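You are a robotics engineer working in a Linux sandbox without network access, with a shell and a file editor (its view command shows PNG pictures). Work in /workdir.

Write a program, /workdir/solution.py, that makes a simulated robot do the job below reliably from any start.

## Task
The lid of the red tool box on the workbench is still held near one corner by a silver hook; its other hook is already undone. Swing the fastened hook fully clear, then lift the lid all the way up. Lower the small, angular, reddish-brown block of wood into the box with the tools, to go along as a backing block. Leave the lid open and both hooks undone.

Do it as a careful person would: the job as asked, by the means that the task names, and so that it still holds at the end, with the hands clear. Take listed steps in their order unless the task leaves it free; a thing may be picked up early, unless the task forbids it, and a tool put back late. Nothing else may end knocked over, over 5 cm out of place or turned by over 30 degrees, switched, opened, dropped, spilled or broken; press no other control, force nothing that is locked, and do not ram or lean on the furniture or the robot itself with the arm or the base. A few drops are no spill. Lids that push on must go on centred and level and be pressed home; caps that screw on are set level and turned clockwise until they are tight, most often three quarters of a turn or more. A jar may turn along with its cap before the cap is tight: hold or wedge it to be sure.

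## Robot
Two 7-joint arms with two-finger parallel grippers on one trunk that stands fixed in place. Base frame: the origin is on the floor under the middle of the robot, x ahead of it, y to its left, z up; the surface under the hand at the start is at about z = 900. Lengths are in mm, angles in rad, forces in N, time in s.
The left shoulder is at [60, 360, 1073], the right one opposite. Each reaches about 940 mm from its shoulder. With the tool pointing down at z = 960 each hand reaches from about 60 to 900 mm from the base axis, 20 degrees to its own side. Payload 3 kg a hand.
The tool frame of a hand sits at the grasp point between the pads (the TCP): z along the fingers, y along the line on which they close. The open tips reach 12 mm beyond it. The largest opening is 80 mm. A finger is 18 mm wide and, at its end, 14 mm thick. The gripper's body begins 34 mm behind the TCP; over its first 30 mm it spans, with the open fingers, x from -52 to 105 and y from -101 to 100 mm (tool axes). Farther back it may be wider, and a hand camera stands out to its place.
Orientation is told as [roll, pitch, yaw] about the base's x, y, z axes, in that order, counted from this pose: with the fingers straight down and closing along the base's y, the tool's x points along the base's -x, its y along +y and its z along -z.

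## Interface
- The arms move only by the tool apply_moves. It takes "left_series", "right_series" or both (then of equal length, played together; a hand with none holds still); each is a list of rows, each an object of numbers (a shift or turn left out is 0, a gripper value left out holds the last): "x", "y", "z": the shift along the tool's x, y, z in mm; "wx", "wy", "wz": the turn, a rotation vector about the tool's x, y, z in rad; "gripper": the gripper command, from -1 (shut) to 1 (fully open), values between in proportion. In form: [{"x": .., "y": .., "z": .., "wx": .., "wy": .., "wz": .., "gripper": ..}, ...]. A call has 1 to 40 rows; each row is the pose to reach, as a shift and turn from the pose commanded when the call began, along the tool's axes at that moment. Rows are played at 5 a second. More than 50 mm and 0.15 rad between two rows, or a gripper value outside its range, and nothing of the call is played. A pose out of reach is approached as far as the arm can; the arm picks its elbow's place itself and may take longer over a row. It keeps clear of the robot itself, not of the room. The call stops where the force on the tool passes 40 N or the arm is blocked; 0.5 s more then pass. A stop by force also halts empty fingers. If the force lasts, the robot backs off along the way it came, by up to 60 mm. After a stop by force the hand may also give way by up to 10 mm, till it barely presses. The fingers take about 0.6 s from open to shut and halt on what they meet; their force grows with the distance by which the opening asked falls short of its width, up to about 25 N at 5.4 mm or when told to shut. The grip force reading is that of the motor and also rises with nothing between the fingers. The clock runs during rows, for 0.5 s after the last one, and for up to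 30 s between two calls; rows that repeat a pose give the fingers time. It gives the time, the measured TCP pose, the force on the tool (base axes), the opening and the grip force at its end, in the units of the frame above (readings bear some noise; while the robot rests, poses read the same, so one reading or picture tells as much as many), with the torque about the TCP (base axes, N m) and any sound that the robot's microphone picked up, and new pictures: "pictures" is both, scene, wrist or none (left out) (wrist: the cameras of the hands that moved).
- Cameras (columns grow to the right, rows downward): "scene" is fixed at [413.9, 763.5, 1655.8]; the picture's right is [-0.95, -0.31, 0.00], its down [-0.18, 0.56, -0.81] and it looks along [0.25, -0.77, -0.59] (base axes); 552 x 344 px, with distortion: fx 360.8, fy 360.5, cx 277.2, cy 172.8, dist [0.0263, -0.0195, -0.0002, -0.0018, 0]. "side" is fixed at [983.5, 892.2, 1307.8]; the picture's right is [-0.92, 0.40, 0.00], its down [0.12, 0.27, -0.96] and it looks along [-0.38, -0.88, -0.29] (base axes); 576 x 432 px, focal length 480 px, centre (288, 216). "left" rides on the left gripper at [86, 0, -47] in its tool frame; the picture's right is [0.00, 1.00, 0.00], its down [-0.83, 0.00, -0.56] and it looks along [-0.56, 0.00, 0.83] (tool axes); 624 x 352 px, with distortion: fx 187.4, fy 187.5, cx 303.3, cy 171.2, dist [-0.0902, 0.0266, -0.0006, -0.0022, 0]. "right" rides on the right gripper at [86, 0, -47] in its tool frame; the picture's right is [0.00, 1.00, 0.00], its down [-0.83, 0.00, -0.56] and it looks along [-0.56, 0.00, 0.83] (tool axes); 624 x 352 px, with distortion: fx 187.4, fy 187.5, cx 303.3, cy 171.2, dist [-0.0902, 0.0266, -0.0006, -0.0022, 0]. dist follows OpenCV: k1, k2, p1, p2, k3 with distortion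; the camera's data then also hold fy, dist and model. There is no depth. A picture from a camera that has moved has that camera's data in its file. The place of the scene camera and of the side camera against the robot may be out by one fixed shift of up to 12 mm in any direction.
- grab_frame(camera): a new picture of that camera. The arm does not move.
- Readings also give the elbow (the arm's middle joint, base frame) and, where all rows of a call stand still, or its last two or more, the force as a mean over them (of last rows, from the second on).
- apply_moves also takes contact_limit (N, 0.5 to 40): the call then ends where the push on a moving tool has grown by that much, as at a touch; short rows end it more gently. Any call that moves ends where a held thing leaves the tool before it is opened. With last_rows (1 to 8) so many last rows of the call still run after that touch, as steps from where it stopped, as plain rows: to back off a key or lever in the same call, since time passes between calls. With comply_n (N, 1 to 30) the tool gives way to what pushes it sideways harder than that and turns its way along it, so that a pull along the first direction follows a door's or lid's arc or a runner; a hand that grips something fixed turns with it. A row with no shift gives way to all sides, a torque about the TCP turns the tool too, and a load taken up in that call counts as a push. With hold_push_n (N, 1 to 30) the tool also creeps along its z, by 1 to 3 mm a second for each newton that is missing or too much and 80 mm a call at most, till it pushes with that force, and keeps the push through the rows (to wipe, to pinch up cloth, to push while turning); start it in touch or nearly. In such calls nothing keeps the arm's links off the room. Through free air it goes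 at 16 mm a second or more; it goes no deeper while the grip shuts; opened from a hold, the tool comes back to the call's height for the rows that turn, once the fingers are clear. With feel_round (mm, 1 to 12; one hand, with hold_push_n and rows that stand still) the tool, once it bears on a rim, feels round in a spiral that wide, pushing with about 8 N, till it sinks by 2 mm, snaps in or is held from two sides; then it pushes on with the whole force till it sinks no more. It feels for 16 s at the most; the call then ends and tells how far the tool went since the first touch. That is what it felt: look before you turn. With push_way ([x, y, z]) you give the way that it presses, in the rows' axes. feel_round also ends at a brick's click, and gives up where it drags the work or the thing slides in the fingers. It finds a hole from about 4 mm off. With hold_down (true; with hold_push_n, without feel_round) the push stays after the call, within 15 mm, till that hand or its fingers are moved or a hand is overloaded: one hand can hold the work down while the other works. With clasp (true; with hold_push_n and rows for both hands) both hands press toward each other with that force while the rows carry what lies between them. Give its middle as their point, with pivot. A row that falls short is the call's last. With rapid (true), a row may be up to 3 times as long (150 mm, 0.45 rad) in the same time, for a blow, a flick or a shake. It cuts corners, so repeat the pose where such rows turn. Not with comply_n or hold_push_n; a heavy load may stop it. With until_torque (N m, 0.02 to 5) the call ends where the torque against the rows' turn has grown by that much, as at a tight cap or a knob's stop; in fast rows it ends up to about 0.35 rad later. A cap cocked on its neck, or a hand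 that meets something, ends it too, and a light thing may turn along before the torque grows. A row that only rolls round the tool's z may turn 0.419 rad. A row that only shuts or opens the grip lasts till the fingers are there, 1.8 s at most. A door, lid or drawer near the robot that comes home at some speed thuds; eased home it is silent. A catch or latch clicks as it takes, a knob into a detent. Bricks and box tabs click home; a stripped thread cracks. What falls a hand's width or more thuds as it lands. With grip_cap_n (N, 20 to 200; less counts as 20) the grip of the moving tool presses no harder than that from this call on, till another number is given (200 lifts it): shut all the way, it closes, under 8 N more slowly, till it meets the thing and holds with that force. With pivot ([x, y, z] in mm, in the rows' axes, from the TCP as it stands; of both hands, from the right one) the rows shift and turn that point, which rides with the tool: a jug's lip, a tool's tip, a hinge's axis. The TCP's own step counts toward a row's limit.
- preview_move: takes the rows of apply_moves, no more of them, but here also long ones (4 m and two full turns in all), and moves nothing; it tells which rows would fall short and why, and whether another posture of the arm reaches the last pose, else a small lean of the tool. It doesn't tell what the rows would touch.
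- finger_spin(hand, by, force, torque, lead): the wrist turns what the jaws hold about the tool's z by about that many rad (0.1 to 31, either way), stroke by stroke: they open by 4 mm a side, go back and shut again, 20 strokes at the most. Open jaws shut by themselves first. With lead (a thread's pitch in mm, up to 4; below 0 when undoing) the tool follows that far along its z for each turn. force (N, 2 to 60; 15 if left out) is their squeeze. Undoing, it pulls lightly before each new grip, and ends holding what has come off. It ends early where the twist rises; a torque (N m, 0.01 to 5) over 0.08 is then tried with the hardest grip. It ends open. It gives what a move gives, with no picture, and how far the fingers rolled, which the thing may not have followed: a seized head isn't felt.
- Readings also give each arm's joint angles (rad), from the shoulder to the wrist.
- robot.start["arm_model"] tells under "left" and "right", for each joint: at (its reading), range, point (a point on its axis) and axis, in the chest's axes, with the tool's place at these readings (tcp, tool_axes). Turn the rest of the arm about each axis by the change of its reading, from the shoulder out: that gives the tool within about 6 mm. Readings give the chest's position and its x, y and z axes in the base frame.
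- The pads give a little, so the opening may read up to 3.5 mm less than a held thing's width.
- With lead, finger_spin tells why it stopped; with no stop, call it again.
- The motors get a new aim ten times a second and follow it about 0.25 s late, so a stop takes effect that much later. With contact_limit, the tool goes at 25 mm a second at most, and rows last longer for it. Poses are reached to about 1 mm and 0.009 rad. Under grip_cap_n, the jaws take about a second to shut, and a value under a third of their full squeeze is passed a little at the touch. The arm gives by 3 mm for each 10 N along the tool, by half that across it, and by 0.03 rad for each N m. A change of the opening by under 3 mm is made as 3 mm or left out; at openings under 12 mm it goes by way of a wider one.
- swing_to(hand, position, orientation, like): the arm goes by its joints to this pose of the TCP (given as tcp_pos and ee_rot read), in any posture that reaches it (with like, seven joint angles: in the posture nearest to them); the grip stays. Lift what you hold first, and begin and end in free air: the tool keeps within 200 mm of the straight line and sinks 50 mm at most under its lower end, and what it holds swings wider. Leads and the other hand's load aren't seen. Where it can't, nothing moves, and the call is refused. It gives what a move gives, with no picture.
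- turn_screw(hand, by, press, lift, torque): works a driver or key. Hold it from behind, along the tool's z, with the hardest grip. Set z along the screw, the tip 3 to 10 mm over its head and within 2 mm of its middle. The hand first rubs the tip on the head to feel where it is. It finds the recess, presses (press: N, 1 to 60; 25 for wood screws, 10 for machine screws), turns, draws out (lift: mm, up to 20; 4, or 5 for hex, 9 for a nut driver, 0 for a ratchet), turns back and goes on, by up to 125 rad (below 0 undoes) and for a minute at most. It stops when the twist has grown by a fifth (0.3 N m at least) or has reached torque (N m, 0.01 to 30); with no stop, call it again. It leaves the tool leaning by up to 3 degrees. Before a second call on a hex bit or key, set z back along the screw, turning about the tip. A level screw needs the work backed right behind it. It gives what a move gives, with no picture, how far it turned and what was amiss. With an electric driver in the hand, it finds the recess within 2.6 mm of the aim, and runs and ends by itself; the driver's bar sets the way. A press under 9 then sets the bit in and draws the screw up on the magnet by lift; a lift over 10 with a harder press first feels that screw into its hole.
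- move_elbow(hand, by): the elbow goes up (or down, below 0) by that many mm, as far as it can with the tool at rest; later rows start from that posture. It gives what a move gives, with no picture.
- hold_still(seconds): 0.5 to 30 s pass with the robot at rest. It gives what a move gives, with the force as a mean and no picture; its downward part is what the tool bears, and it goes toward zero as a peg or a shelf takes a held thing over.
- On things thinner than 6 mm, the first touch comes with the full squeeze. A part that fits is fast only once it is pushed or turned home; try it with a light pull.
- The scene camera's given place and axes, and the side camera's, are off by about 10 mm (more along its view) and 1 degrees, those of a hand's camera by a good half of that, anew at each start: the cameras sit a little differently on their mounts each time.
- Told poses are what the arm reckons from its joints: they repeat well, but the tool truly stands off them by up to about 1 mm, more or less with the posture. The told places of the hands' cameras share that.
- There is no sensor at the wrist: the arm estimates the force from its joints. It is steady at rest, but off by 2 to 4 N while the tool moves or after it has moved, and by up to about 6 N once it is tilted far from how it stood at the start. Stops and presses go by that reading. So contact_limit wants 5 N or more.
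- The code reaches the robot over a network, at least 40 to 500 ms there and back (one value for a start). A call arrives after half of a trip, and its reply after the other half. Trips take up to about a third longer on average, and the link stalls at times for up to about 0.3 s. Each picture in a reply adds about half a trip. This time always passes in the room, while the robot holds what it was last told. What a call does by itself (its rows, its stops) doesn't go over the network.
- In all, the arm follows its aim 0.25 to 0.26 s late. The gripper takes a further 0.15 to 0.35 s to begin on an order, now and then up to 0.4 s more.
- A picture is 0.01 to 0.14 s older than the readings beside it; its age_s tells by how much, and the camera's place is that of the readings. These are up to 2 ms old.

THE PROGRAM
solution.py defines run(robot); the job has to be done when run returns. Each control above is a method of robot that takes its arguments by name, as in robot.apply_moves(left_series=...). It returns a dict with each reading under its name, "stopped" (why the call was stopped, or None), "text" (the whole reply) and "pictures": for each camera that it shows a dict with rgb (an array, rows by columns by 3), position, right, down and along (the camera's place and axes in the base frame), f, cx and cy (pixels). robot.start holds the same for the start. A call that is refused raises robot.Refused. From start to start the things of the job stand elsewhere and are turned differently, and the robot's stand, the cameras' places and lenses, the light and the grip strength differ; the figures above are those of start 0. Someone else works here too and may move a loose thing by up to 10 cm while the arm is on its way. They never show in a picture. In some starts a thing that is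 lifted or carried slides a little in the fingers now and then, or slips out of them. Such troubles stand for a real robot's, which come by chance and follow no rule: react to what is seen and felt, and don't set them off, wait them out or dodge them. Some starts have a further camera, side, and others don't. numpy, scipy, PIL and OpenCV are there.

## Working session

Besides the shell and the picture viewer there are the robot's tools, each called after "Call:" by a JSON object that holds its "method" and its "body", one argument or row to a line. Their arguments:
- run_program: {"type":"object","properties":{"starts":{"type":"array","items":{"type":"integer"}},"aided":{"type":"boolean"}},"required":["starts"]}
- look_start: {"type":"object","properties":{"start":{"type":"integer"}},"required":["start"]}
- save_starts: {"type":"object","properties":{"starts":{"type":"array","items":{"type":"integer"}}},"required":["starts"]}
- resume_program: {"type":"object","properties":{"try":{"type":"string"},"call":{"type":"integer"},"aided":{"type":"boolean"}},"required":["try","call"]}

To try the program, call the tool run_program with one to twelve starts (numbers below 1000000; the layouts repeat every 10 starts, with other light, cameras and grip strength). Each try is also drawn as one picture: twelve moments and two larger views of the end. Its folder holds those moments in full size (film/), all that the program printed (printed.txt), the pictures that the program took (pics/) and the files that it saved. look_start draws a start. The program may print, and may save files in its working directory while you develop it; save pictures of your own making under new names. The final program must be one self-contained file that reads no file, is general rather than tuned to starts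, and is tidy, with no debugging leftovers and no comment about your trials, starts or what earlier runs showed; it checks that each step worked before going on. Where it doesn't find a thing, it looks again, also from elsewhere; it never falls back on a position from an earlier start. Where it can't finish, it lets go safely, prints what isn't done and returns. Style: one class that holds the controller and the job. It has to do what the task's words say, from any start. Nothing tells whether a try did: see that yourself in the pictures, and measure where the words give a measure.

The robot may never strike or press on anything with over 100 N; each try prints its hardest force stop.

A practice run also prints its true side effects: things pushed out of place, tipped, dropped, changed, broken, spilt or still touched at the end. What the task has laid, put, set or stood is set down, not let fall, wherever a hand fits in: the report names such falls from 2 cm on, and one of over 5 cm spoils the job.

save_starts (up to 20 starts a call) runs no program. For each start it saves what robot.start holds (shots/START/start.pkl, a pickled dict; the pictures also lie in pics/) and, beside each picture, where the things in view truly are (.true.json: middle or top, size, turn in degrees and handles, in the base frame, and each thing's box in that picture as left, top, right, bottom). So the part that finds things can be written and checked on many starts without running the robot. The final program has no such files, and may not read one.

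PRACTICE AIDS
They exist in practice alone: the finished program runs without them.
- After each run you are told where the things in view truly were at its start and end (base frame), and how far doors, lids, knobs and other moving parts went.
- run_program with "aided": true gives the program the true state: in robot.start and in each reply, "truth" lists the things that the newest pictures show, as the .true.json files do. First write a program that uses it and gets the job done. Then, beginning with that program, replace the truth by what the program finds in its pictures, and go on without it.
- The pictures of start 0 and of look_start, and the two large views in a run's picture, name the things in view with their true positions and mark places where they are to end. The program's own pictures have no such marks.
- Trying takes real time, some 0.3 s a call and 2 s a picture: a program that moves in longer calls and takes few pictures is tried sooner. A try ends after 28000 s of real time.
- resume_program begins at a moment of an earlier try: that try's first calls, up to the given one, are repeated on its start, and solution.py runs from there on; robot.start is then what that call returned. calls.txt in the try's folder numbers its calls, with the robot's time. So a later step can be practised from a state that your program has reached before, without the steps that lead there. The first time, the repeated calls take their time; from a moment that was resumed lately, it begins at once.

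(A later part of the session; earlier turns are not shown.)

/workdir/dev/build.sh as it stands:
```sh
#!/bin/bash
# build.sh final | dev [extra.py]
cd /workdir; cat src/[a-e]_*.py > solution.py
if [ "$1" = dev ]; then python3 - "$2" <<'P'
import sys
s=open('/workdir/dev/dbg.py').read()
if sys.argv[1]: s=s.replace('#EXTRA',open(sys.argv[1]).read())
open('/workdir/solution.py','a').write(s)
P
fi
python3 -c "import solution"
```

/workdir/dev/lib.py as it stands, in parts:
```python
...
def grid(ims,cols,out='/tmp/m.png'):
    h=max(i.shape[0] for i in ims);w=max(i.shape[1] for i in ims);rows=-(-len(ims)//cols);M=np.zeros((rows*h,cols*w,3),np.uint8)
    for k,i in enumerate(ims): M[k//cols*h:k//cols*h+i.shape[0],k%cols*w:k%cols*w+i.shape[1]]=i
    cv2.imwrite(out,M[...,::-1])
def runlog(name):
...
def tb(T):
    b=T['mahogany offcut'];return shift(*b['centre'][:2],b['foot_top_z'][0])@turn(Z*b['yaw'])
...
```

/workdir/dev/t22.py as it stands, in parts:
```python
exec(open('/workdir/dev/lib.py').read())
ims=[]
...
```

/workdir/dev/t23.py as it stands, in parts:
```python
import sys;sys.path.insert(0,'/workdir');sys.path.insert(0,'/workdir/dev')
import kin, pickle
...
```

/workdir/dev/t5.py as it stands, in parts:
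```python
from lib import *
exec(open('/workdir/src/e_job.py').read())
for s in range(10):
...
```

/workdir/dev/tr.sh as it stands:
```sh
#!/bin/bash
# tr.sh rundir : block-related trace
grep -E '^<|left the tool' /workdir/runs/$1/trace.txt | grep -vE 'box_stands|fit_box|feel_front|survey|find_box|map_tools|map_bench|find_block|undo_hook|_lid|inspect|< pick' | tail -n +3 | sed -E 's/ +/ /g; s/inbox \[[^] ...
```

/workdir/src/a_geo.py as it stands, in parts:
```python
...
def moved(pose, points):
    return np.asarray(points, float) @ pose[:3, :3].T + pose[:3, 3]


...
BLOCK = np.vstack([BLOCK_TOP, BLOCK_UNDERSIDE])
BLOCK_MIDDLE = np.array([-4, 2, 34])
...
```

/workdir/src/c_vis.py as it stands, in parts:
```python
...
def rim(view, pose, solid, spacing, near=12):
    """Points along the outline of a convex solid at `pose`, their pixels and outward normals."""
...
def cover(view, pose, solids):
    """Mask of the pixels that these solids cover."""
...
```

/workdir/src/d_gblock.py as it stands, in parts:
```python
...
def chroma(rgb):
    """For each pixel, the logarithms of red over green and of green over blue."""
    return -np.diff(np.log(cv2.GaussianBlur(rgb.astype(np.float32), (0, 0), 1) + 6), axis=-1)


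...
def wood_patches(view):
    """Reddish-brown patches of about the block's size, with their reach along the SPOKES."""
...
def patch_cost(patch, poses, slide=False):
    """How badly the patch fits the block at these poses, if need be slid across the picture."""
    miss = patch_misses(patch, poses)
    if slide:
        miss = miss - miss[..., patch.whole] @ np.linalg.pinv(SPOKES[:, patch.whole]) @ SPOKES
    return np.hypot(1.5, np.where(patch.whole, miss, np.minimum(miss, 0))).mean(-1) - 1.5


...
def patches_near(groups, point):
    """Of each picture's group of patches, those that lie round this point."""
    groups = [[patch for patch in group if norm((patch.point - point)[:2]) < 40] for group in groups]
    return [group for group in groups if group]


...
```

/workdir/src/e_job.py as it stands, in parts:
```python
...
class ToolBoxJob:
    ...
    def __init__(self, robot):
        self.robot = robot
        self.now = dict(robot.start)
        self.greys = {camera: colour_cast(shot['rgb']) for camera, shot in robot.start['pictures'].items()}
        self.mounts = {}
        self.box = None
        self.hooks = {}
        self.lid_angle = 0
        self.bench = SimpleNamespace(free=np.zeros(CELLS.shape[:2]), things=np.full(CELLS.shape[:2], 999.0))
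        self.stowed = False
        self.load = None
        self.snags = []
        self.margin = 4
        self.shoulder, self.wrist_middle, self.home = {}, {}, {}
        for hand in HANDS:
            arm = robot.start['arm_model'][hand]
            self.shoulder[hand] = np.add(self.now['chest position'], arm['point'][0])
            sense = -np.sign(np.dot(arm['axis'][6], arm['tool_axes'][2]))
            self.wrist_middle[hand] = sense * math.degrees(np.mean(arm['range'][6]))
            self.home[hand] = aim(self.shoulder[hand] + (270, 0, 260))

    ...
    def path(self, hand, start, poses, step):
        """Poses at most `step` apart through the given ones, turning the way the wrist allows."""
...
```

View /workdir/runs/019_start60/film.png

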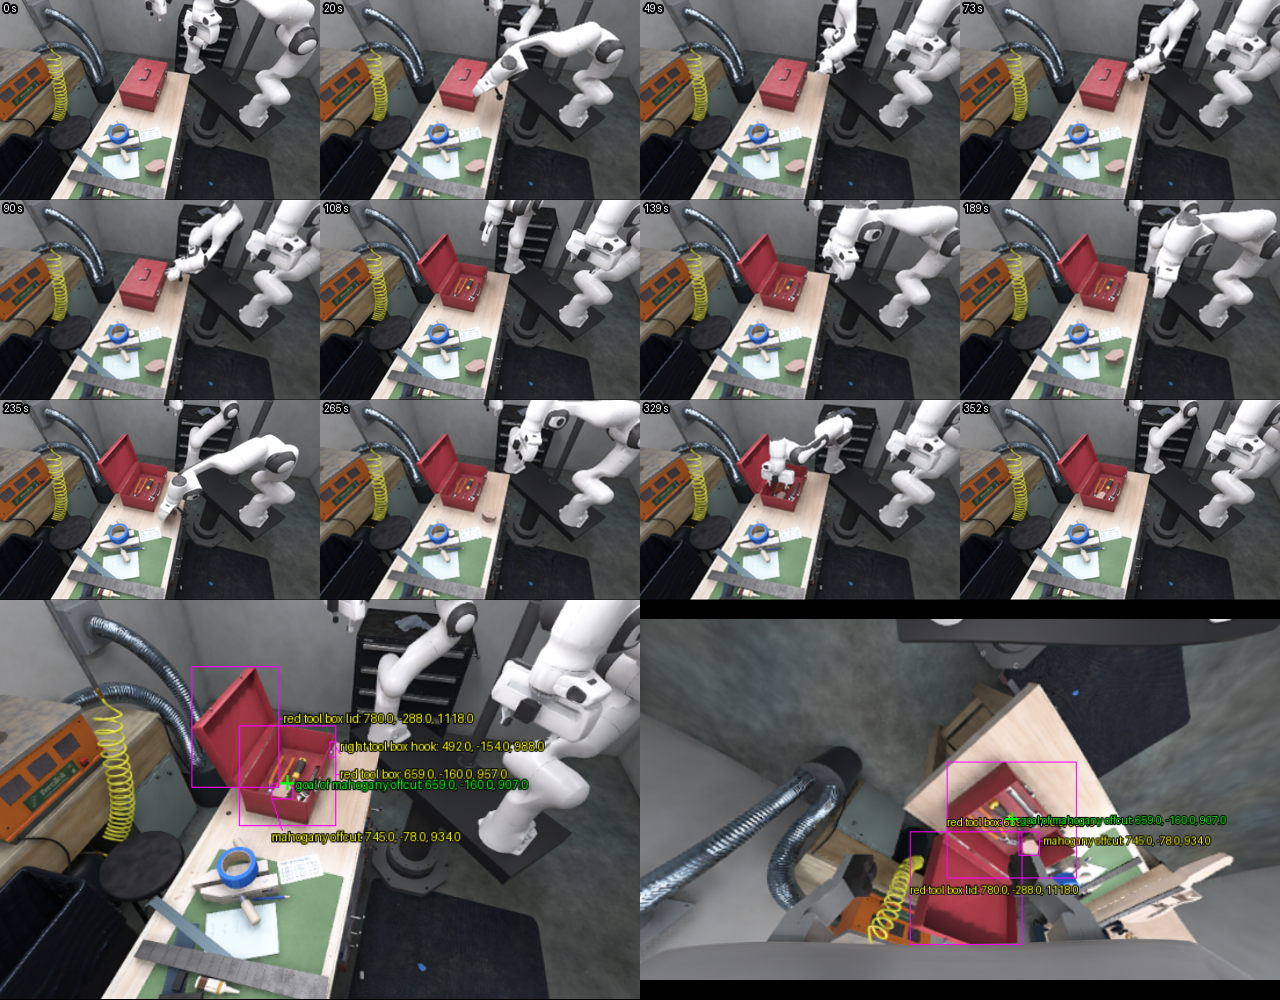

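```bash
cd /workdir; python3 - <<'P'
def sub(path, old, new):
    s=open(path).read()
    assert s.count(old)==1, (path, old, s.count(old))
    open(path,'w').write(s.replace(old,new))
J='src/e_job.py'
sub(J,'''                self.load = None
                return False
            if self.now['stopped']:''','''                print('The block has slipped out of the fingers.')
                self.load = None
                return False
            if self.now['stopped']:''')
P
dev/build.sh dev
```

```text
(no output)
```

Call:
{"method": "run_program", "body": {
  "starts": [70,71,72,73,74,75,76,77,78,79,80,81],
  "aided": true
}}

```text
start 70: the program ran to its end; ended at 335 s after 164 calls; force stops 0; side effects: none; picture: runs/020_start70/film.png
truly, at the start (base frame, mm): right tool box hook middle [501.0, -145.0, 1007.0], turned to 0.0 degrees (shut 0.0, open 80.0); red tool box lid middle [659.0, -159.0, 1049.0], turned to -0.0 degrees (shut 0.0, open 105.0); mahogany offcut middle [882.0, 373.0, 933.0], turned -180.0 degrees; red tool box middle [659.0, -160.0, 957.0], turned -47.0 degrees; left tool box hook middle [637.0, -17.0, 988.0], turned to 80.0 degrees (shut 0.0, open 80.0)
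truly, at the end (base frame, mm): right tool box hook middle [492.0, -156.0, 988.0], turned to 80.0 degrees (shut 0.0, open 80.0); red tool box lid middle [781.0, -289.0, 1118.0], turned to 105.0 degrees (shut 0.0, open 105.0); mahogany offcut middle [619.0, 104.0, 930.0], turned 139.0 degrees; red tool box middle [659.0, -161.0, 957.0], turned -46.0 degrees
truly, parts that move: right tool box hook turns from 0 (shut) to 80 (open) degrees: 0 at the start, 0 to 80 on the way, 80 at the end; red tool box lid turns from 0 (shut) to 105 (open) degrees: -0 at the start, -0 to 105 on the way, 105 at the end; left tool box hook turns from 0 (shut) to 80 (open) degrees: 80 at the start, 80 to 80 on the way, 80 at the end; outer handscrew handle turns from 0 (shut) to 360 (open) degrees: -0 at the start, -0 to -0 on the way, -0 at the end; blue bar clamp pad slides from 0 (shut) to 25 (open) mm: -0 at the start, -0 to -0 on the way, -0 at the end; handscrew jaw turns from -12 (shut) to 38 (open) degrees: -0 at the start, -0 to -0 on the way, -0 at the end; inner handscrew handle turns from 0 (shut) to 360 (open) degrees: -0 at the start, -0 to -0 on the way, 0 at the end; blue bar clamp jaw slides from 0 (shut) to 420 (open) mm: 0 at the start, 0 to 0 on the way, 0 at the end
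Not done: lowering the block into the box (the block was not found).

start 71: the program ran to its end; ended at 220 s after 96 calls; force stops 0; side effects: none; picture: runs/020_start71/film.png
truly, at the start (base frame, mm): right tool box hook middle [455.0, -81.0, 1007.0], turned to 0.0 degrees (shut 0.0, open 80.0); red tool box lid middle [612.0, -65.0, 1049.0], turned to -0.0 degrees (shut 0.0, open 105.0); mahogany offcut middle [834.0, 302.0, 933.0], turned -115.0 degrees; red tool box middle [612.0, -65.0, 957.0], turned -36.0 degrees; left tool box hook middle [564.0, 71.0, 988.0], turned to 80.0 degrees (shut 0.0, open 80.0)
truly, at the end (base frame, mm): right tool box hook middle [447.0, -92.0, 988.0], turned to 80.0 degrees (shut 0.0, open 80.0); red tool box lid middle [756.0, -168.0, 1118.0], turned to 105.0 degrees (shut 0.0, open 105.0); mahogany offcut middle [678.0, 34.0, 934.0], turned -104.0 degrees; red tool box middle [612.0, -65.0, 957.0], turned -35.0 degrees
truly, parts that move: right tool box hook turns from 0 (shut) to 80 (open) degrees: 0 at the start, 0 to 80 on the way, 80 at the end; red tool box lid turns from 0 (shut) to 105 (open) degrees: -0 at the start, -0 to 105 on the way, 105 at the end; left tool box hook turns from 0 (shut) to 80 (open) degrees: 80 at the start, 80 to 80 on the way, 80 at the end; blue bar clamp pad slides from 0 (shut) to 25 (open) mm: -0 at the start, -0 to -0 on the way, -0 at the end; outer handscrew handle turns from 0 (shut) to 360 (open) degrees: -0 at the start, -0 to -0 on the way, -0 at the end; inner handscrew handle turns from 0 (shut) to 360 (open) degrees: -0 at the start, -0 to -0 on the way, 0 at the end; handscrew jaw turns from -12 (shut) to 38 (open) degrees: -0 at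 the start, -0 to -0 on the way, -0 at the end; blue bar clamp jaw slides from 0 (shut) to 420 (open) mm: 0 at the start, 0 to 0 on the way, 0 at the end
Done: both hooks are undone, the lid is open and the block is in the box.

start 72: the program ran to its end; ended at 218 s after 97 calls; force stops 0; side effects: none; picture: runs/020_start72/film.png
truly, at the start (base frame, mm): right tool box hook middle [351.0, 22.0, 1007.0], turned to 0.0 degrees (shut 0.0, open 80.0); red tool box lid middle [501.0, -26.0, 1049.0], turned to -0.0 degrees (shut 0.0, open 105.0); mahogany offcut middle [834.0, 386.0, 933.0], turned -114.0 degrees; red tool box middle [501.0, -26.0, 957.0], turned -59.0 degrees; left tool box hook middle [511.0, 118.0, 988.0], turned to 80.0 degrees (shut 0.0, open 80.0)
truly, at the end (base frame, mm): right tool box hook middle [340.0, 16.0, 988.0], turned to 80.0 degrees (shut 0.0, open 80.0); red tool box lid middle [592.0, -178.0, 1118.0], turned to 105.0 degrees (shut 0.0, open 105.0); mahogany offcut middle [605.0, 34.0, 936.0], turned -124.0 degrees; red tool box middle [501.0, -26.0, 957.0], turned -59.0 degrees
truly, parts that move: right tool box hook turns from 0 (shut) to 80 (open) degrees: 0 at the start, 0 to 80 on the way, 80 at the end; red tool box lid turns from 0 (shut) to 105 (open) degrees: -0 at the start, -0 to 105 on the way, 105 at the end; left tool box hook turns from 0 (shut) to 80 (open) degrees: 80 at the start, 80 to 80 on the way, 80 at the end; blue bar clamp pad slides from 0 (shut) to 25 (open) mm: -0 at the start, -0 to -0 on the way, -0 at the end; blue bar clamp jaw slides from 0 (shut) to 420 (open) mm: 0 at the start, 0 to 0 on the way, 0 at the end; outer handscrew handle turns from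 0 (shut) to 360 (open) degrees: -0 at the start, -0 to -0 on the way, -0 at the end; blue bar clamp handle turns from 0 (shut) to 360 (open) degrees: -0 at the start, -0 to -0 on the way, -0 at the end; grey bar clamp handle turns from 0 (shut) to 360 (open) degrees: 0 at the start, 0 to 0 on the way, 0 at the end
Done: both hooks are undone, the lid is open and the block is in the box.

start 73: the program ran to its end; ended at 315 s after 148 calls; force stops 0; side effects: none; picture: runs/020_start73/film.png
truly, at the start (base frame, mm): right tool box hook middle [554.0, -73.0, 1007.0], turned to 0.0 degrees (shut 0.0, open 80.0); red tool box lid middle [682.0, -166.0, 1049.0], turned to -0.0 degrees (shut 0.0, open 105.0); mahogany offcut middle [850.0, 255.0, 933.0], turned -149.0 degrees; red tool box middle [682.0, -166.0, 957.0], turned -77.0 degrees; left tool box hook middle [737.0, -32.0, 988.0], turned to 80.0 degrees (shut 0.0, open 80.0)
truly, at the end (base frame, mm): right tool box hook middle [542.0, -76.0, 988.0], turned to 80.0 degrees (shut 0.0, open 80.0); red tool box lid middle [721.0, -339.0, 1118.0], turned to 105.0 degrees (shut 0.0, open 105.0); mahogany offcut middle [797.0, -139.0, 934.0], turned -167.0 degrees; red tool box middle [682.0, -166.0, 957.0], turned -77.0 degrees
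truly, parts that move: right tool box hook turns from 0 (shut) to 80 (open) degrees: 0 at the start, 0 to 80 on the way, 80 at the end; red tool box lid turns from 0 (shut) to 105 (open) degrees: -0 at the start, -0 to 105 on the way, 105 at the end; left tool box hook turns from 0 (shut) to 80 (open) degrees: 80 at the start, 80 to 80 on the way, 80 at the end; outer handscrew handle turns from 0 (shut) to 360 (open) degrees: -0 at the start, -0 to -0 on the way, -0 at the end; handscrew jaw turns from -12 (shut) to 38 (open) degrees: -0 at the start, -0 to -0 on the way, -0 at the end; inner handscrew handle turns from 0 (shut) to 360 (open) degrees: -0 at the start, -0 to -0 on the way, 0 at the end; blue bar clamp pad slides from 0 (shut) to 25 (open) mm: -0 at the start, -0 to -0 on the way, -0 at the end; blue bar clamp jaw slides from 0 (shut) to 420 (open) mm: 0 at the start, 0 to 0 on the way, 0 at the end
Done: both hooks are undone, the lid is open and the block is in the box.

start 74: the program ran to its end; ended at 314 s after 146 calls; force stops 0; side effects: none; picture: runs/020_start74/film.png
truly, at the start (base frame, mm): right tool box hook middle [544.0, -219.0, 1007.0], turned to 0.0 degrees (shut 0.0, open 80.0); red tool box lid middle [699.0, -251.0, 1049.0], turned to -0.0 degrees (shut 0.0, open 105.0); mahogany offcut middle [835.0, 295.0, 933.0], turned -43.0 degrees; red tool box middle [699.0, -251.0, 957.0], turned -53.0 degrees; left tool box hook middle [693.0, -106.0, 988.0], turned to 80.0 degrees (shut 0.0, open 80.0)
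truly, at the end (base frame, mm): right tool box hook middle [534.0, -228.0, 988.0], turned to 80.0 degrees (shut 0.0, open 80.0); red tool box lid middle [807.0, -392.0, 1118.0], turned to 105.0 degrees (shut 0.0, open 105.0); mahogany offcut middle [795.0, -177.0, 934.0], turned -142.0 degrees; red tool box middle [700.0, -251.0, 957.0], turned -53.0 degrees
truly, parts that move: right tool box hook turns from 0 (shut) to 80 (open) degrees: 0 at the start, 0 to 80 on the way, 80 at the end; red tool box lid turns from 0 (shut) to 105 (open) degrees: -0 at the start, -0 to 105 on the way, 105 at the end; left tool box hook turns from 0 (shut) to 80 (open) degrees: 80 at the start, 80 to 80 on the way, 80 at the end; outer handscrew handle turns from 0 (shut) to 360 (open) degrees: -0 at the start, -0 to -0 on the way, -0 at the end; handscrew jaw turns from -12 (shut) to 38 (open) degrees: -0 at the start, -0 to -0 on the way, -0 at the end; inner handscrew handle turns from 0 (shut) to 360 (open) degrees: -0 at the start, -0 to -0 on the way, 0 at the end; blue bar clamp pad slides from 0 (shut) to 25 (open) mm: -0 at the start, -0 to -0 on the way, -0 at the end; blue bar clamp handle turns from 0 (shut) to 360 (open) degrees: -0 at the start, -0 to -0 on the way, -0 at the end
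Done: both hooks are undone, the lid is open and the block is in the box.

start 75: the program ran to its end; ended at 277 s after 126 calls; force stops 0; side effects: none; picture: runs/020_start75/film.png
truly, at the start (base frame, mm): right tool box hook middle [567.0, -108.0, 1007.0], turned to 0.0 degrees (shut 0.0, open 80.0); red tool box lid middle [715.0, -166.0, 1049.0], turned to -0.0 degrees (shut 0.0, open 105.0); mahogany offcut middle [917.0, 320.0, 933.0], turned -150.0 degrees; red tool box middle [715.0, -166.0, 957.0], turned -63.0 degrees
truly, at the end (base frame, mm): right tool box hook middle [556.0, -114.0, 988.0], turned to 80.0 degrees (shut 0.0, open 80.0); red tool box lid middle [796.0, -324.0, 1118.0], turned to 105.0 degrees (shut 0.0, open 105.0); mahogany offcut middle [827.0, -110.0, 934.0], turned -158.0 degrees; red tool box middle [715.0, -166.0, 957.0], turned -63.0 degrees
truly, parts that move: right tool box hook turns from 0 (shut) to 80 (open) degrees: 0 at the start, 0 to 80 on the way, 80 at the end; red tool box lid turns from 0 (shut) to 105 (open) degrees: -0 at the start, -0 to 105 on the way, 105 at the end; left tool box hook turns from 0 (shut) to 80 (open) degrees: 80 at the start, 80 to 80 on the way, 80 at the end; outer handscrew handle turns from 0 (shut) to 360 (open) degrees: -0 at the start, -0 to -0 on the way, -0 at the end; handscrew jaw turns from -12 (shut) to 38 (open) degrees: -0 at the start, -0 to -0 on the way, -0 at the end; inner handscrew handle turns from 0 (shut) to 360 (open) degrees: -0 at the start, -0 to -0 on the way, -0 at the end; blue bar clamp pad slides from 0 (shut) to 25 (open) mm: -0 at the start, -0 to -0 on the way, -0 at the end; blue bar clamp handle turns from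 0 (shut) to 360 (open) degrees: -0 at the start, -0 to -0 on the way, -0 at the end
Done: both hooks are undone, the lid is open and the block is in the box.

start 76: the program ran to its end; ended at 320 s after 126 calls; force stops 0; side effects: none; picture: runs/020_start76/film.png
truly, at the start (base frame, mm): right tool box hook middle [556.0, -137.0, 1007.0], turned to 0.0 degrees (shut 0.0, open 80.0); red tool box lid middle [713.0, -125.0, 1049.0], turned to -0.0 degrees (shut 0.0, open 105.0); mahogany offcut middle [857.0, 372.0, 933.0], turned -137.0 degrees; red tool box middle [713.0, -125.0, 957.0], turned -37.0 degrees; left tool box hook middle [668.0, 12.0, 988.0], turned to 80.0 degrees (shut 0.0, open 80.0)
truly, at the end (base frame, mm): right tool box hook middle [548.0, -150.0, 988.0], turned to 80.0 degrees (shut 0.0, open 80.0); red tool box lid middle [855.0, -231.0, 1118.0], turned to 105.0 degrees (shut 0.0, open 105.0); mahogany offcut middle [783.0, -30.0, 934.0], turned -126.0 degrees; red tool box middle [713.0, -126.0, 957.0], turned -36.0 degrees
truly, parts that move: right tool box hook turns from 0 (shut) to 80 (open) degrees: 0 at the start, 0 to 80 on the way, 80 at the end; red tool box lid turns from 0 (shut) to 105 (open) degrees: -0 at the start, -0 to 105 on the way, 105 at the end; left tool box hook turns from 0 (shut) to 80 (open) degrees: 80 at the start, 80 to 80 on the way, 80 at the end; outer handscrew handle turns from 0 (shut) to 360 (open) degrees: -0 at the start, -0 to -0 on the way, -0 at the end; blue bar clamp pad slides from 0 (shut) to 25 (open) mm: -0 at the start, -0 to -0 on the way, -0 at the end; handscrew jaw turns from -12 (shut) to 38 (open) degrees: -0 at the start, -0 to -0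 on the way, -0 at the end; inner handscrew handle turns from 0 (shut) to 360 (open) degrees: -0 at the start, -0 to -0 on the way, 0 at the end; blue bar clamp jaw slides from 0 (shut) to 420 (open) mm: 0 at the start, 0 to 0 on the way, 0 at the end
Done: both hooks are undone, the lid is open and the block is in the box.

start 77: the program ran to its end; ended at 754 s after 308 calls; force stops 0; side effects: none; picture: runs/020_start77/film.png
truly, at the start (base frame, mm): right tool box hook middle [451.0, -213.0, 1007.0], turned to 0.0 degrees (shut 0.0, open 80.0); red tool box lid middle [606.0, -241.0, 1049.0], turned to -0.0 degrees (shut 0.0, open 105.0); mahogany offcut middle [847.0, 267.0, 933.0], turned -180.0 degrees; red tool box middle [607.0, -242.0, 957.0], turned -52.0 degrees; left tool box hook middle [598.0, -97.0, 988.0], turned to 80.0 degrees (shut 0.0, open 80.0); fret spacing card middle [776.0, 70.0, 902.0], turned 163.0 degrees
truly, at the end (base frame, mm): right tool box hook middle [441.0, -222.0, 988.0], turned to 80.0 degrees (shut 0.0, open 80.0); red tool box lid middle [717.0, -381.0, 1118.0], turned to 105.0 degrees (shut 0.0, open 105.0); mahogany offcut middle [706.0, -162.0, 936.0], turned 31.0 degrees; red tool box middle [607.0, -242.0, 957.0], turned -52.0 degrees
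truly, parts that move: right tool box hook turns from 0 (shut) to 80 (open) degrees: 0 at the start, 0 to 80 on the way, 80 at the end; red tool box lid turns from 0 (shut) to 105 (open) degrees: -0 at the start, -0 to 105 on the way, 105 at the end; left tool box hook turns from 0 (shut) to 80 (open) degrees: 80 at the start, 80 to 80 on the way, 80 at the end; outer handscrew handle turns from 0 (shut) to 360 (open) degrees: -0 at the start, -0 to -0 on the way, -0 at the end; blue bar clamp pad slides from 0 (shut) to 25 (open) mm: -0 at the start, -0 to -0 on the way, -0 at the end; handscrew jaw turns from -12 (shut) to 38 (open) degrees: -0 at the start, -0 to -0 on the way, -0 at the end; inner handscrew handle turns from 0 (shut) to 360 (open) degrees: -0 at the start, -0 to -0 on the way, 0 at the end; blue bar clamp jaw slides from 0 (shut) to 420 (open) mm: 0 at the start, 0 to 0 on the way, 0 at the end
The block has slipped out of the fingers.
The block has slipped out of the fingers.
The block has slipped out of the fingers.
The block has slipped out of the fingers.
Done: both hooks are undone, the lid is open and the block is in the box.

start 78: the program ran to its end; ended at 273 s after 114 calls; force stops 0; side effects: none; picture: runs/020_start78/film.png
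truly, at the start (base frame, mm): right tool box hook middle [537.0, -20.0, 1007.0], turned to 0.0 degrees (shut 0.0, open 80.0); red tool box lid middle [681.0, -86.0, 1049.0], turned to -0.0 degrees (shut 0.0, open 105.0); mahogany offcut middle [918.0, 338.0, 933.0], turned -180.0 degrees; red tool box middle [681.0, -87.0, 957.0], turned -66.0 degrees; left tool box hook middle [709.0, 55.0, 988.0], turned to 80.0 degrees (shut 0.0, open 80.0)
truly, at the end (base frame, mm): right tool box hook middle [526.0, -25.0, 988.0], turned to 80.0 degrees (shut 0.0, open 80.0); red tool box lid middle [752.0, -249.0, 1118.0], turned to 105.0 degrees (shut 0.0, open 105.0); mahogany offcut middle [793.0, -37.0, 934.0], turned -156.0 degrees; red tool box middle [681.0, -87.0, 957.0], turned -66.0 degrees
truly, parts that move: right tool box hook turns from 0 (shut) to 80 (open) degrees: 0 at the start, 0 to 80 on the way, 80 at the end; red tool box lid turns from 0 (shut) to 105 (open) degrees: -0 at the start, -0 to 105 on the way, 105 at the end; left tool box hook turns from 0 (shut) to 80 (open) degrees: 80 at the start, 80 to 80 on the way, 80 at the end; outer handscrew handle turns from 0 (shut) to 360 (open) degrees: -0 at the start, -0 to -0 on the way, -0 at the end; inner handscrew handle turns from 0 (shut) to 360 (open) degrees: -0 at the start, -0 to -0 on the way, 0 at the end; handscrew jaw turns from -12 (shut) to 38 (open) degrees: -0 at the start, -0 to -0 on the way, -0 at the end; blue bar clamp pad slides from 0 (shut) to 25 (open) mm: -0 at the start, -0 to -0 on the way, -0 at the end; blue bar clamp jaw slides from 0 (shut) to 420 (open) mm: 0 at the start, 0 to 0 on the way, 0 at the end
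Done: both hooks are undone, the lid is open and the block is in the box.

start 79: the program ran to its end; ended at 206 s after 96 calls; force stops 0; side effects: none; picture: runs/020_start79/film.png
truly, at the start (base frame, mm): right tool box hook middle [322.0, -108.0, 1007.0], turned to 0.0 degrees (shut 0.0, open 80.0); red tool box lid middle [480.0, -114.0, 1049.0], turned to -0.0 degrees (shut 0.0, open 105.0); mahogany offcut middle [811.0, 309.0, 933.0], turned 62.0 degrees; red tool box middle [480.0, -114.0, 957.0], turned -43.0 degrees; left tool box hook middle [450.0, 28.0, 988.0], turned to 80.0 degrees (shut 0.0, open 80.0)
truly, at the end (base frame, mm): right tool box hook middle [313.0, -117.0, 988.0], turned to 80.0 degrees (shut 0.0, open 80.0); red tool box lid middle [609.0, -235.0, 1118.0], turned to 105.0 degrees (shut 0.0, open 105.0); mahogany offcut middle [569.0, -22.0, 934.0], turned -138.0 degrees; red tool box middle [480.0, -114.0, 957.0], turned -43.0 degrees
truly, parts that move: right tool box hook turns from 0 (shut) to 80 (open) degrees: 0 at the start, 0 to 80 on the way, 80 at the end; red tool box lid turns from 0 (shut) to 105 (open) degrees: -0 at the start, -0 to 105 on the way, 105 at the end; left tool box hook turns from 0 (shut) to 80 (open) degrees: 80 at the start, 80 to 80 on the way, 80 at the end; blue bar clamp pad slides from 0 (shut) to 25 (open) mm: -0 at the start, -0 to -0 on the way, -0 at the end; blue bar clamp jaw slides from 0 (shut) to 420 (open) mm: 0 at the start, 0 to 0 on the way, 0 at the end; blue bar clamp handle turns from 0 (shut) to 360 (open) degrees: -0 at the start, -0 to -0 on the way, -0 at the end; grey bar clamp handle turns from 0 (shut) to 360 (open) degrees: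 0 at the start, 0 to 0 on the way, 0 at the end; grey bar clamp pad slides from 0 (shut) to 25 (open) mm: 0 at the start, 0 to 0 on the way, 0 at the end
Done: both hooks are undone, the lid is open and the block is in the box.

start 80: the program ran to its end; ended at 295 s after 140 calls; force stops 0; side effects: none; picture: runs/020_start80/film.png
truly, at the start (base frame, mm): right tool box hook middle [501.0, -145.0, 1007.0], turned to 0.0 degrees (shut 0.0, open 80.0); red tool box lid middle [659.0, -159.0, 1049.0], turned to -0.0 degrees (shut 0.0, open 105.0); mahogany offcut middle [882.0, 373.0, 933.0], turned -180.0 degrees; red tool box middle [659.0, -160.0, 957.0], turned -47.0 degrees; left tool box hook middle [637.0, -17.0, 988.0], turned to 80.0 degrees (shut 0.0, open 80.0)
truly, at the end (base frame, mm): right tool box hook middle [492.0, -154.0, 988.0], turned to 80.0 degrees (shut 0.0, open 80.0); red tool box lid middle [781.0, -288.0, 1118.0], turned to 105.0 degrees (shut 0.0, open 105.0); mahogany offcut middle [746.0, -77.0, 934.0], turned -135.0 degrees; red tool box middle [659.0, -160.0, 957.0], turned -47.0 degrees
truly, parts that move: right tool box hook turns from 0 (shut) to 80 (open) degrees: 0 at the start, 0 to 80 on the way, 80 at the end; red tool box lid turns from 0 (shut) to 105 (open) degrees: -0 at the start, -0 to 105 on the way, 105 at the end; left tool box hook turns from 0 (shut) to 80 (open) degrees: 80 at the start, 80 to 80 on the way, 80 at the end; outer handscrew handle turns from 0 (shut) to 360 (open) degrees: -0 at the start, -0 to -0 on the way, -0 at the end; blue bar clamp pad slides from 0 (shut) to 25 (open) mm: -0 at the start, -0 to -0 on the way, -0 at the end; handscrew jaw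 turns from -12 (shut) to 38 (open) degrees: -0 at the start, -0 to -0 on the way, -0 at the end; inner handscrew handle turns from 0 (shut) to 360 (open) degrees: -0 at the start, -0 to -0 on the way, 0 at the end; blue bar clamp jaw slides from 0 (shut) to 420 (open) mm: 0 at the start, 0 to 0 on the way, 0 at the end
Done: both hooks are undone, the lid is open and the block is in the box.

start 81: the program ran to its end; ended at 200 s after 96 calls; force stops 0; side effects: none; picture: runs/020_start81/film.png
truly, at the start (base frame, mm): right tool box hook middle [455.0, -81.0, 1007.0], turned to 0.0 degrees (shut 0.0, open 80.0); red tool box lid middle [612.0, -65.0, 1049.0], turned to -0.0 degrees (shut 0.0, open 105.0); mahogany offcut middle [834.0, 302.0, 933.0], turned -115.0 degrees; red tool box middle [612.0, -65.0, 957.0], turned -36.0 degrees; left tool box hook middle [564.0, 71.0, 988.0], turned to 80.0 degrees (shut 0.0, open 80.0)
truly, at the end (base frame, mm): right tool box hook middle [448.0, -91.0, 988.0], turned to 80.0 degrees (shut 0.0, open 80.0); red tool box lid middle [757.0, -168.0, 1118.0], turned to 105.0 degrees (shut 0.0, open 105.0); mahogany offcut middle [683.0, 34.0, 934.0], turned -101.0 degrees; red tool box middle [613.0, -65.0, 957.0], turned -36.0 degrees
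truly, parts that move: right tool box hook turns from 0 (shut) to 80 (open) degrees: 0 at the start, 0 to 80 on the way, 80 at the end; red tool box lid turns from 0 (shut) to 105 (open) degrees: -0 at the start, -0 to 105 on the way, 105 at the end; left tool box hook turns from 0 (shut) to 80 (open) degrees: 80 at the start, 80 to 80 on the way, 80 at the end; blue bar clamp pad slides from 0 (shut) to 25 (open) mm: -0 at the start, -0 to -0 on the way, -0 at the end; outer handscrew handle turns from 0 (shut) to 360 (open) degrees: -0 at the start, -0 to -0 on the way, -0 at the end; inner handscrew handle turns from 0 (shut) to 360 (open) degrees: -0 at the start, -0 to -0 on the way, 0 at the end; handscrew jaw turns from -12 (shut) to 38 (open) degrees: -0 at the start, -0 to -0 on the way, -0 at the end; blue bar clamp jaw slides from 0 (shut) to 420 (open) mm: 0 at the start, 0 to 0 on the way, 0 at the end
Done: both hooks are undone, the lid is open and the block is in the box.
```

```bash
cd /workdir; dev/tr.sh 020_start70 150; echo; dev/tr.sh 020_start77 150 | grep -v follow_block
```

```text
< examine (1.6s) at [885.9 359.3 934. ] [ 882.4 374.3 900.2 -0. -0.1 -179.9]  err [-0.4 -1.3 -1.8 0. -0. 0.1] tilt 0
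< plan (17.6s) left w 53.4 pitch 15 target(box) [-220.2 152.6 0.9 -0. -0. -173.5]
< follow_block [ 882.1 374.7 902.1 0.2 -0. -179.7]  err [-0.1 -1.7 0.1 0. 0.1 0.3] tilt 0
< follow_block [882.3 375.1 901.5 -0.5 0.2 179.7]  err [-0.3 -2.1 -0.5 0.1 0.3 -0.3] tilt 0
< held err (tool axes) [-1.2 0.4 0.4] {'name': 'mahogany offcut', 'centre': [619.0, 104.0, 963.0], 'size': [95.0, 57.0, 61.0], 'yaw': 139.0, 'tilt': 1
< touch (0.0s) past 0.3
< deliver (0.2s) [618.2 104.1 900. 0. 0. 140. ]  err [0.7 0.4 0. 0. 0. 1. ] tilt 0 -> True
< examine (0.5s) at [ 620.3 100.4 1057.6] None truth [619. 104. 900. 0. 0. 139.] tilt 0
< examine (1.4s) at [ 620.3 100.4 1057.6] None truth [619. 104. 900. 0. 0. 139.] tilt 0
< examine (0.6s) at [620.7 89.3 934. ] None truth [619. 104. 900. 0. 0. 139.] tilt 0
< examine (1.6s) at [604.4 136.6 934. ] None truth [619. 104. 900. 0. 0. 139.] tilt 0
< examine (1.5s) at [620.1 103.5 934. ] None truth [619. 104. 900. 0. 0. 139.] tilt 0
< examine (1.4s) at [985.3 575.6 934. ] None truth [619. 104. 900. 0. 0. 139.] tilt 0
< examine (0.6s) at [619.8 89.2 934. ] None truth [619. 104. 900. 0. 0. 139.] tilt 0
< examine (0.5s) at [ 887.1 -146.6 934. ] None truth [619. 104. 900. 0. 0. 139.] tilt 0
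< examine (1.5s) at [610.2 79.2 934. ] None truth [619. 104. 900. 0. 0. 139.] tilt 0
< examine (0.6s) at [ 886.3 -141.2 934. ] None truth [619. 104. 900. 0. 0. 139.] tilt 0
< examine (0.4s) at [731.7 -91.8 899.1] None truth [619. 104. 900. 0. 0. 139.] tilt 0
< examine (0.3s) at [731.7 -91.8 899.1] None truth [619. 104. 900. 0. 0. 139.] tilt 0
< examine (0.3s) at [ 586.6 -229.5 899.1] None truth [619. 104. 900. 0. 0. 139.] tilt 0
< examine (0.4s) at [ 586.6 -229.5 899.1] None truth [619. 104. 900. 0. 0. 139.] tilt 0

< examine (1.8s) at [845.4 264.2 934. ] None truth [ 847. 267. 902. -0. -0. -180.] tilt 0
< examine (0.6s) at [989.9 627.4 934. ] None truth [ 847. 267. 902. -0. -0. -180.] tilt 0
< examine (1.9s) at [845.4 264.3 934. ] [848.3 267.4 903. 0. 0.1 179.6]  err [-1.3 -0.4 1. 0.1 -0. -0.4] tilt 0
< plan (13.1s) left w 53.4 pitch 5 target(box) [-191.1 315. 0. -0. -0. -148.2]
 [86] 202.2 left n=3 p[853.2 266.8 976.6] F[ 1.2 1. -0.1] op 0.0  stopped in row 3 (left hand): the held thing left the tool
< deliver (0.0s) [736.9 103.2 900. 0. 0. 160. ]  err [ 91.2 197.5 -2. 0. 0. -15. ] tilt 0 -> False
< examine (1.7s) at [853.2 266. 964.6] [846.2 294.6 903.8 -0.1 0.1 174.3]  err [-1.2 -0.7 1.8 0.1 0.1 -0.7] tilt 0
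< plan (15.7s) left w 53.4 pitch 5 target(box) [-191.1 315. 0. -0. -0. -148.2]
< examine (0.5s) at [850. 292.2 937.8] None truth [844. 242. 902. 0. 0. 176.] tilt 0
< examine (1.5s) at [850. 292.2 937.8] None truth [844. 242. 902. 0. 0. 176.] tilt 0
< examine (1.2s) at [843.4 238.1 934. ] [845.4 242.4 903.4 -0. 0.1 175.4]  err [-1.4 -0.5 1.4 0.1 0. -0.6] tilt 0
< plan (14.7s) left w 53.4 pitch 5 target(box) [-191.1 315. 0. -0. -0. -148.2]
 [137] 327.9 left n=3 p[850. 241.6 976.5] F[ 0.2 -2.1 -0.4] op 41.0  stopped in row 3 (left hand): the held thing left the tool
< deliver (0.0s) [736.9 103.2 900. 0. 0. 160. ]  err [ 78. 162.8 -2. 0. 0. -10. ] tilt 0 -> False
< examine (1.4s) at [850. 240.8 964.5] None truth [843. 262. 902. 0. 0. 169.] tilt 0
< examine (1.4s) at [850. 240.8 964.5] [844.7 262.3 903.9 -0. 0.1 168. ]  err [-1.6 -0.6 1.9 0.1 0. -1. ] tilt 0
< plan (14.4s) left w 53.4 pitch 5 target(box) [-191.1 315. 0. -0. -0. -148.2]
 [162] 391.2 left n=3 p[848.9 260.8 976.7] F[ 0.8 -2.4 0.1] op 0.0  stopped in row 3 (left hand): the held thing left the tool
< deliver (0.0s) [736.9 103.2 900. 0. 0. 160. ]  err [ 47.9 189.7 -2. 0. 0. -1. ] tilt 0 -> False
< examine (1.9s) at [848.7 259.9 964.7] [845.7 270.2 903.7 -0.1 0. 160. ]  err [-1.6 -0.7 1.7 0. 0. -1. ] tilt 0
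< plan (14.6s) left w 53.4 pitch 5 target(box) [-191.1 315. 0. -0. -0. -148.2]
< held err (tool axes) [ 3.2 -0.5 1.1] {'name': 'mahogany offcut', 'centre': [734.0, 104.0, 959.0], 'size': [95.0, 57.0, 61.0], 'yaw': 157.0, 'tilt': 
< touch (0.0s) past -3.3
< deliver (0.3s) [736.9 103.2 900. 0. 0. 160. ]  err [-4.1 -3. 0. 0. 0. 2. ] tilt 4 -> True
< examine (1.3s) at [ 739.8 100.3 1057.3] None truth [732. 102. 900. 0. 0. 158.] tilt 4
< examine (1.3s) at [ 739.8 100.3 1057.3] None truth [732. 102. 900. 0. 0. 158.] tilt 4
< examine (1.8s) at [728.9 95.7 934. ] None truth [732. 102. 900. 0. 0. 158.] tilt 4
< examine (1.5s) at [729. 95.5 934. ] [731.7 101.4 902.6 -0. -0.1 158. ]  err [ 0. 0.6 2.6 -0.1 0. 0. ] tilt 4
< plan (12.9s) right w 53.6 pitch 15 target(box) [ -0.3 124.8 4. -0. -0. -95. ]
< way_to_open_bench (0.0s) 2 to [720.2 100.9 978.7] free [90.2]
 [237] 567.3 right n=10 p[ 714.2 96.8 1100.2] F[-0.2 0.4 -1.5] op 42.5  heard: thud stopped in row 10 (right hand): the held thing left the tool
< deliver (0.1s) [ 705.6 -164.4 904. -0. -0. -146.8]  err [-117.4 235.8 33. 0. 0. 60.2] tilt 52 -> False
< examine (1.4s) at [ 714. 95.9 1088.2] [729.9 90.6 907.7 -65.2 13.5 143.9]  err [-23.3 -2.5 36.7 -1.5 48.7 3.2] tilt 52
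< plan (13.1s) right w 55.0 pitch 44 target(box) [ -3.5 127.4 4. 0. 0. 75. ]
< way_to_open_bench (0.0s) 2 to [732.1 125.3 970.8] free [92.6]
 [261] 637.1 right n=10 p[ 732.3 125.7 1075.6] F[ 0. -1.6 -2.2] op 0.0  stopped in row 8 (right hand): the held thing left the tool
< deliver (0.2s) [ 705.6 -160.2 904. 0. 0. 23.2]  err [-130.9 215.6 33. -0. -0. -126.8] tilt 51 -> False
< examine (1.4s) at [ 740.1 120.5 1068. ] [721.7 82.7 907.7 -63.7 15.4 140.5]  err [-23.5 -2.8 36.7 -1.2 48.7 2.4] tilt 51
< plan (13.0s) right w 55.0 pitch 44 target(box) [ -3.5 127.4 4. 0. 0. 75. ]
< way_to_open_bench (0.0s) 2 to [732.5 125.6 971. ] free [96.2]
< held err (tool axes) [2.1 0. 1.2] {'name': 'mahogany offcut', 'centre': [705.0, -162.0, 1086.0], 'size': [95.0, 57.0, 61.0], 'yaw': 32.0, 'tilt': 3,
< touch (0.0s) past -2.8
< deliver (0.3s) [ 705.6 -160.2 904. 0. 0. 23.2]  err [ 0.6 1.8 4. 0. 0. -7.8] tilt 7 -> True
< examine (0.7s) at [ 700.5 -160. 1058. ] [ 706.6 -161.8 902.5 -0. 0.1 31.5]  err [ 0.7 -0.1 2.5 -0. 0.1 0.5] tilt 7
```

```bash
cd /workdir; cat > dev/t25.py <<'P'
import sys;sys.path.insert(0,'/workdir/dev')
exec(open('/workdir/dev/lib.py').read())
log=runlog(sys.argv[1]);E=[l for l in log if l['stage']=='examine']
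ims=[]
for k in map(int,sys.argv[2:]):
    l=E[k];v=l['v'];B=tb(l['truth']);px=rim(v,B,BLOCK,6)[1];c=px.mean(0).astype(int)
    P=wood_patches(v);near=patches_near([P],moved(B,BLOCK_MIDDLE));
    m=cover(v,B,[BLOCK]);inn=ndimage.binary_erosion(m,iterations=3);out=ndimage.binary_dilation(m,iterations=10)&~ndimage.binary_dilation(m,iterations=3)
    ch=chroma(v.rgb)-v.grey
    print(k,l['cam'],'grey',v.grey,'in',np.median(v.rgb[inn],0),np.percentile(ch[inn],[10,50,90],0).T.ravel(),'out',np.median(v.rgb[out],0),np.median(ch[out],0),'patches',len(P),[round(float(patch_cost(p,B)),1) for g in near for p in g])
    x0,y0=np.clip(c[0]-70,0,624-140),np.clip(c[1]-55,0,352-110)
    ims.append(cv2.resize(v.rgb.astype(np.uint8)[y0:y0+110,x0:x0+140],None,fx=2.3,fy=2.3,interpolation=cv2.INTER_CUBIC))
grid(ims,4)
P
python3 dev/t25.py 020_start70 0 1 2 3 4 5 6 7 8 9 10 11
```

```text
0 left grey [-0.04 -0.  ] in [255. 237. 228.] [0.07 0.11 0.2  0.03 0.04 0.07] out [144. 179. 138.] [-0.17  0.25] patches 20 [0.6, 4.3, 6.8, 5.3]
1 left grey [-0.04 -0.  ] in [243. 211. 203.] [0.16 0.18 0.19 0.03 0.04 0.12] out [154. 165. 152.] [-0.01  0.07] patches 24 [2.3, 1.8, 1.4, 1.9, 9.1, 4.7, 4.8, 9.4]
2 left grey [-0.04 -0.  ] in [255. 251. 241.] [0.04 0.06 0.19 0.   0.03 0.05] out [254.  232.5 213. ] [0.13 0.08] patches 18 []
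3 left grey [-0.04 -0.  ] in [255. 248. 239.] [0.04 0.07 0.3  0.   0.04 0.11] out [255. 254. 254.] [0.04 0.  ] patches 13 [15.6, 18.3, 18.7, 18.0, 14.5, 17.3, 17.3, 10.1]
4 left grey [-0.04 -0.  ] in [173. 147. 140.] [0.18 0.19 0.21 0.04 0.05 0.06] out [179. 159. 144.] [0.16 0.09] patches 10 [8.5, 1.1, 1.1, 0.8, 1.6]
5 left grey [-0.04 -0.  ] in [254. 223. 214.] [0.09 0.17 0.29 0.03 0.04 0.11] out [255. 254. 251.] [0.04 0.02] patches 11 [16.6, 9.0, 8.6, 15.3, 2.9, 3.4, 4.7]
6 left grey [-0.04 -0.  ] in [254. 228. 220.] [0.04 0.15 0.2  0.01 0.04 0.05] out [240. 214. 197.] [0.15 0.08] patches 25 [12.6, 10.0, 11.3]
7 left grey [-0.04 -0.  ] in [254.  231.5 223. ] [0.05 0.14 0.3  0.03 0.04 0.11] out [255. 253. 238.] [0.05 0.06] patches 13 [18.8, 16.9, 11.0, 9.6, 17.2, 15.4, 4.7, 8.9]
8 left grey [-0.04 -0.  ] in [255. 255. 255.] [0.04 0.04 0.13 0.   0.   0.04] out [254. 238. 218.] [0.11 0.07] patches 14 []
9 left grey [-0.04 -0.  ] in [255. 254. 248.] [0.04 0.04 0.3  0.   0.03 0.11] out [254. 254. 244.] [0.04 0.04] patches 13 [18.3, 18.1, 17.5, 13.0, 17.2, 17.2]
10 left grey [-0.04 -0.  ] in [251. 217. 209.] [0.04 0.17 0.2  0.   0.04 0.06] out [245. 217. 200.] [0.15 0.08] patches 23 [11.8, 10.8, 8.2, 9.4]
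11 left grey [-0.04 -0.  ] in [244. 212. 204.] [0.11 0.18 0.29 0.03 0.04 0.11] out [254. 244. 230.] [0.09 0.06] patches 12 [9.2, 9.4, 16.7, 2.6, 2.8, 3.7]
```

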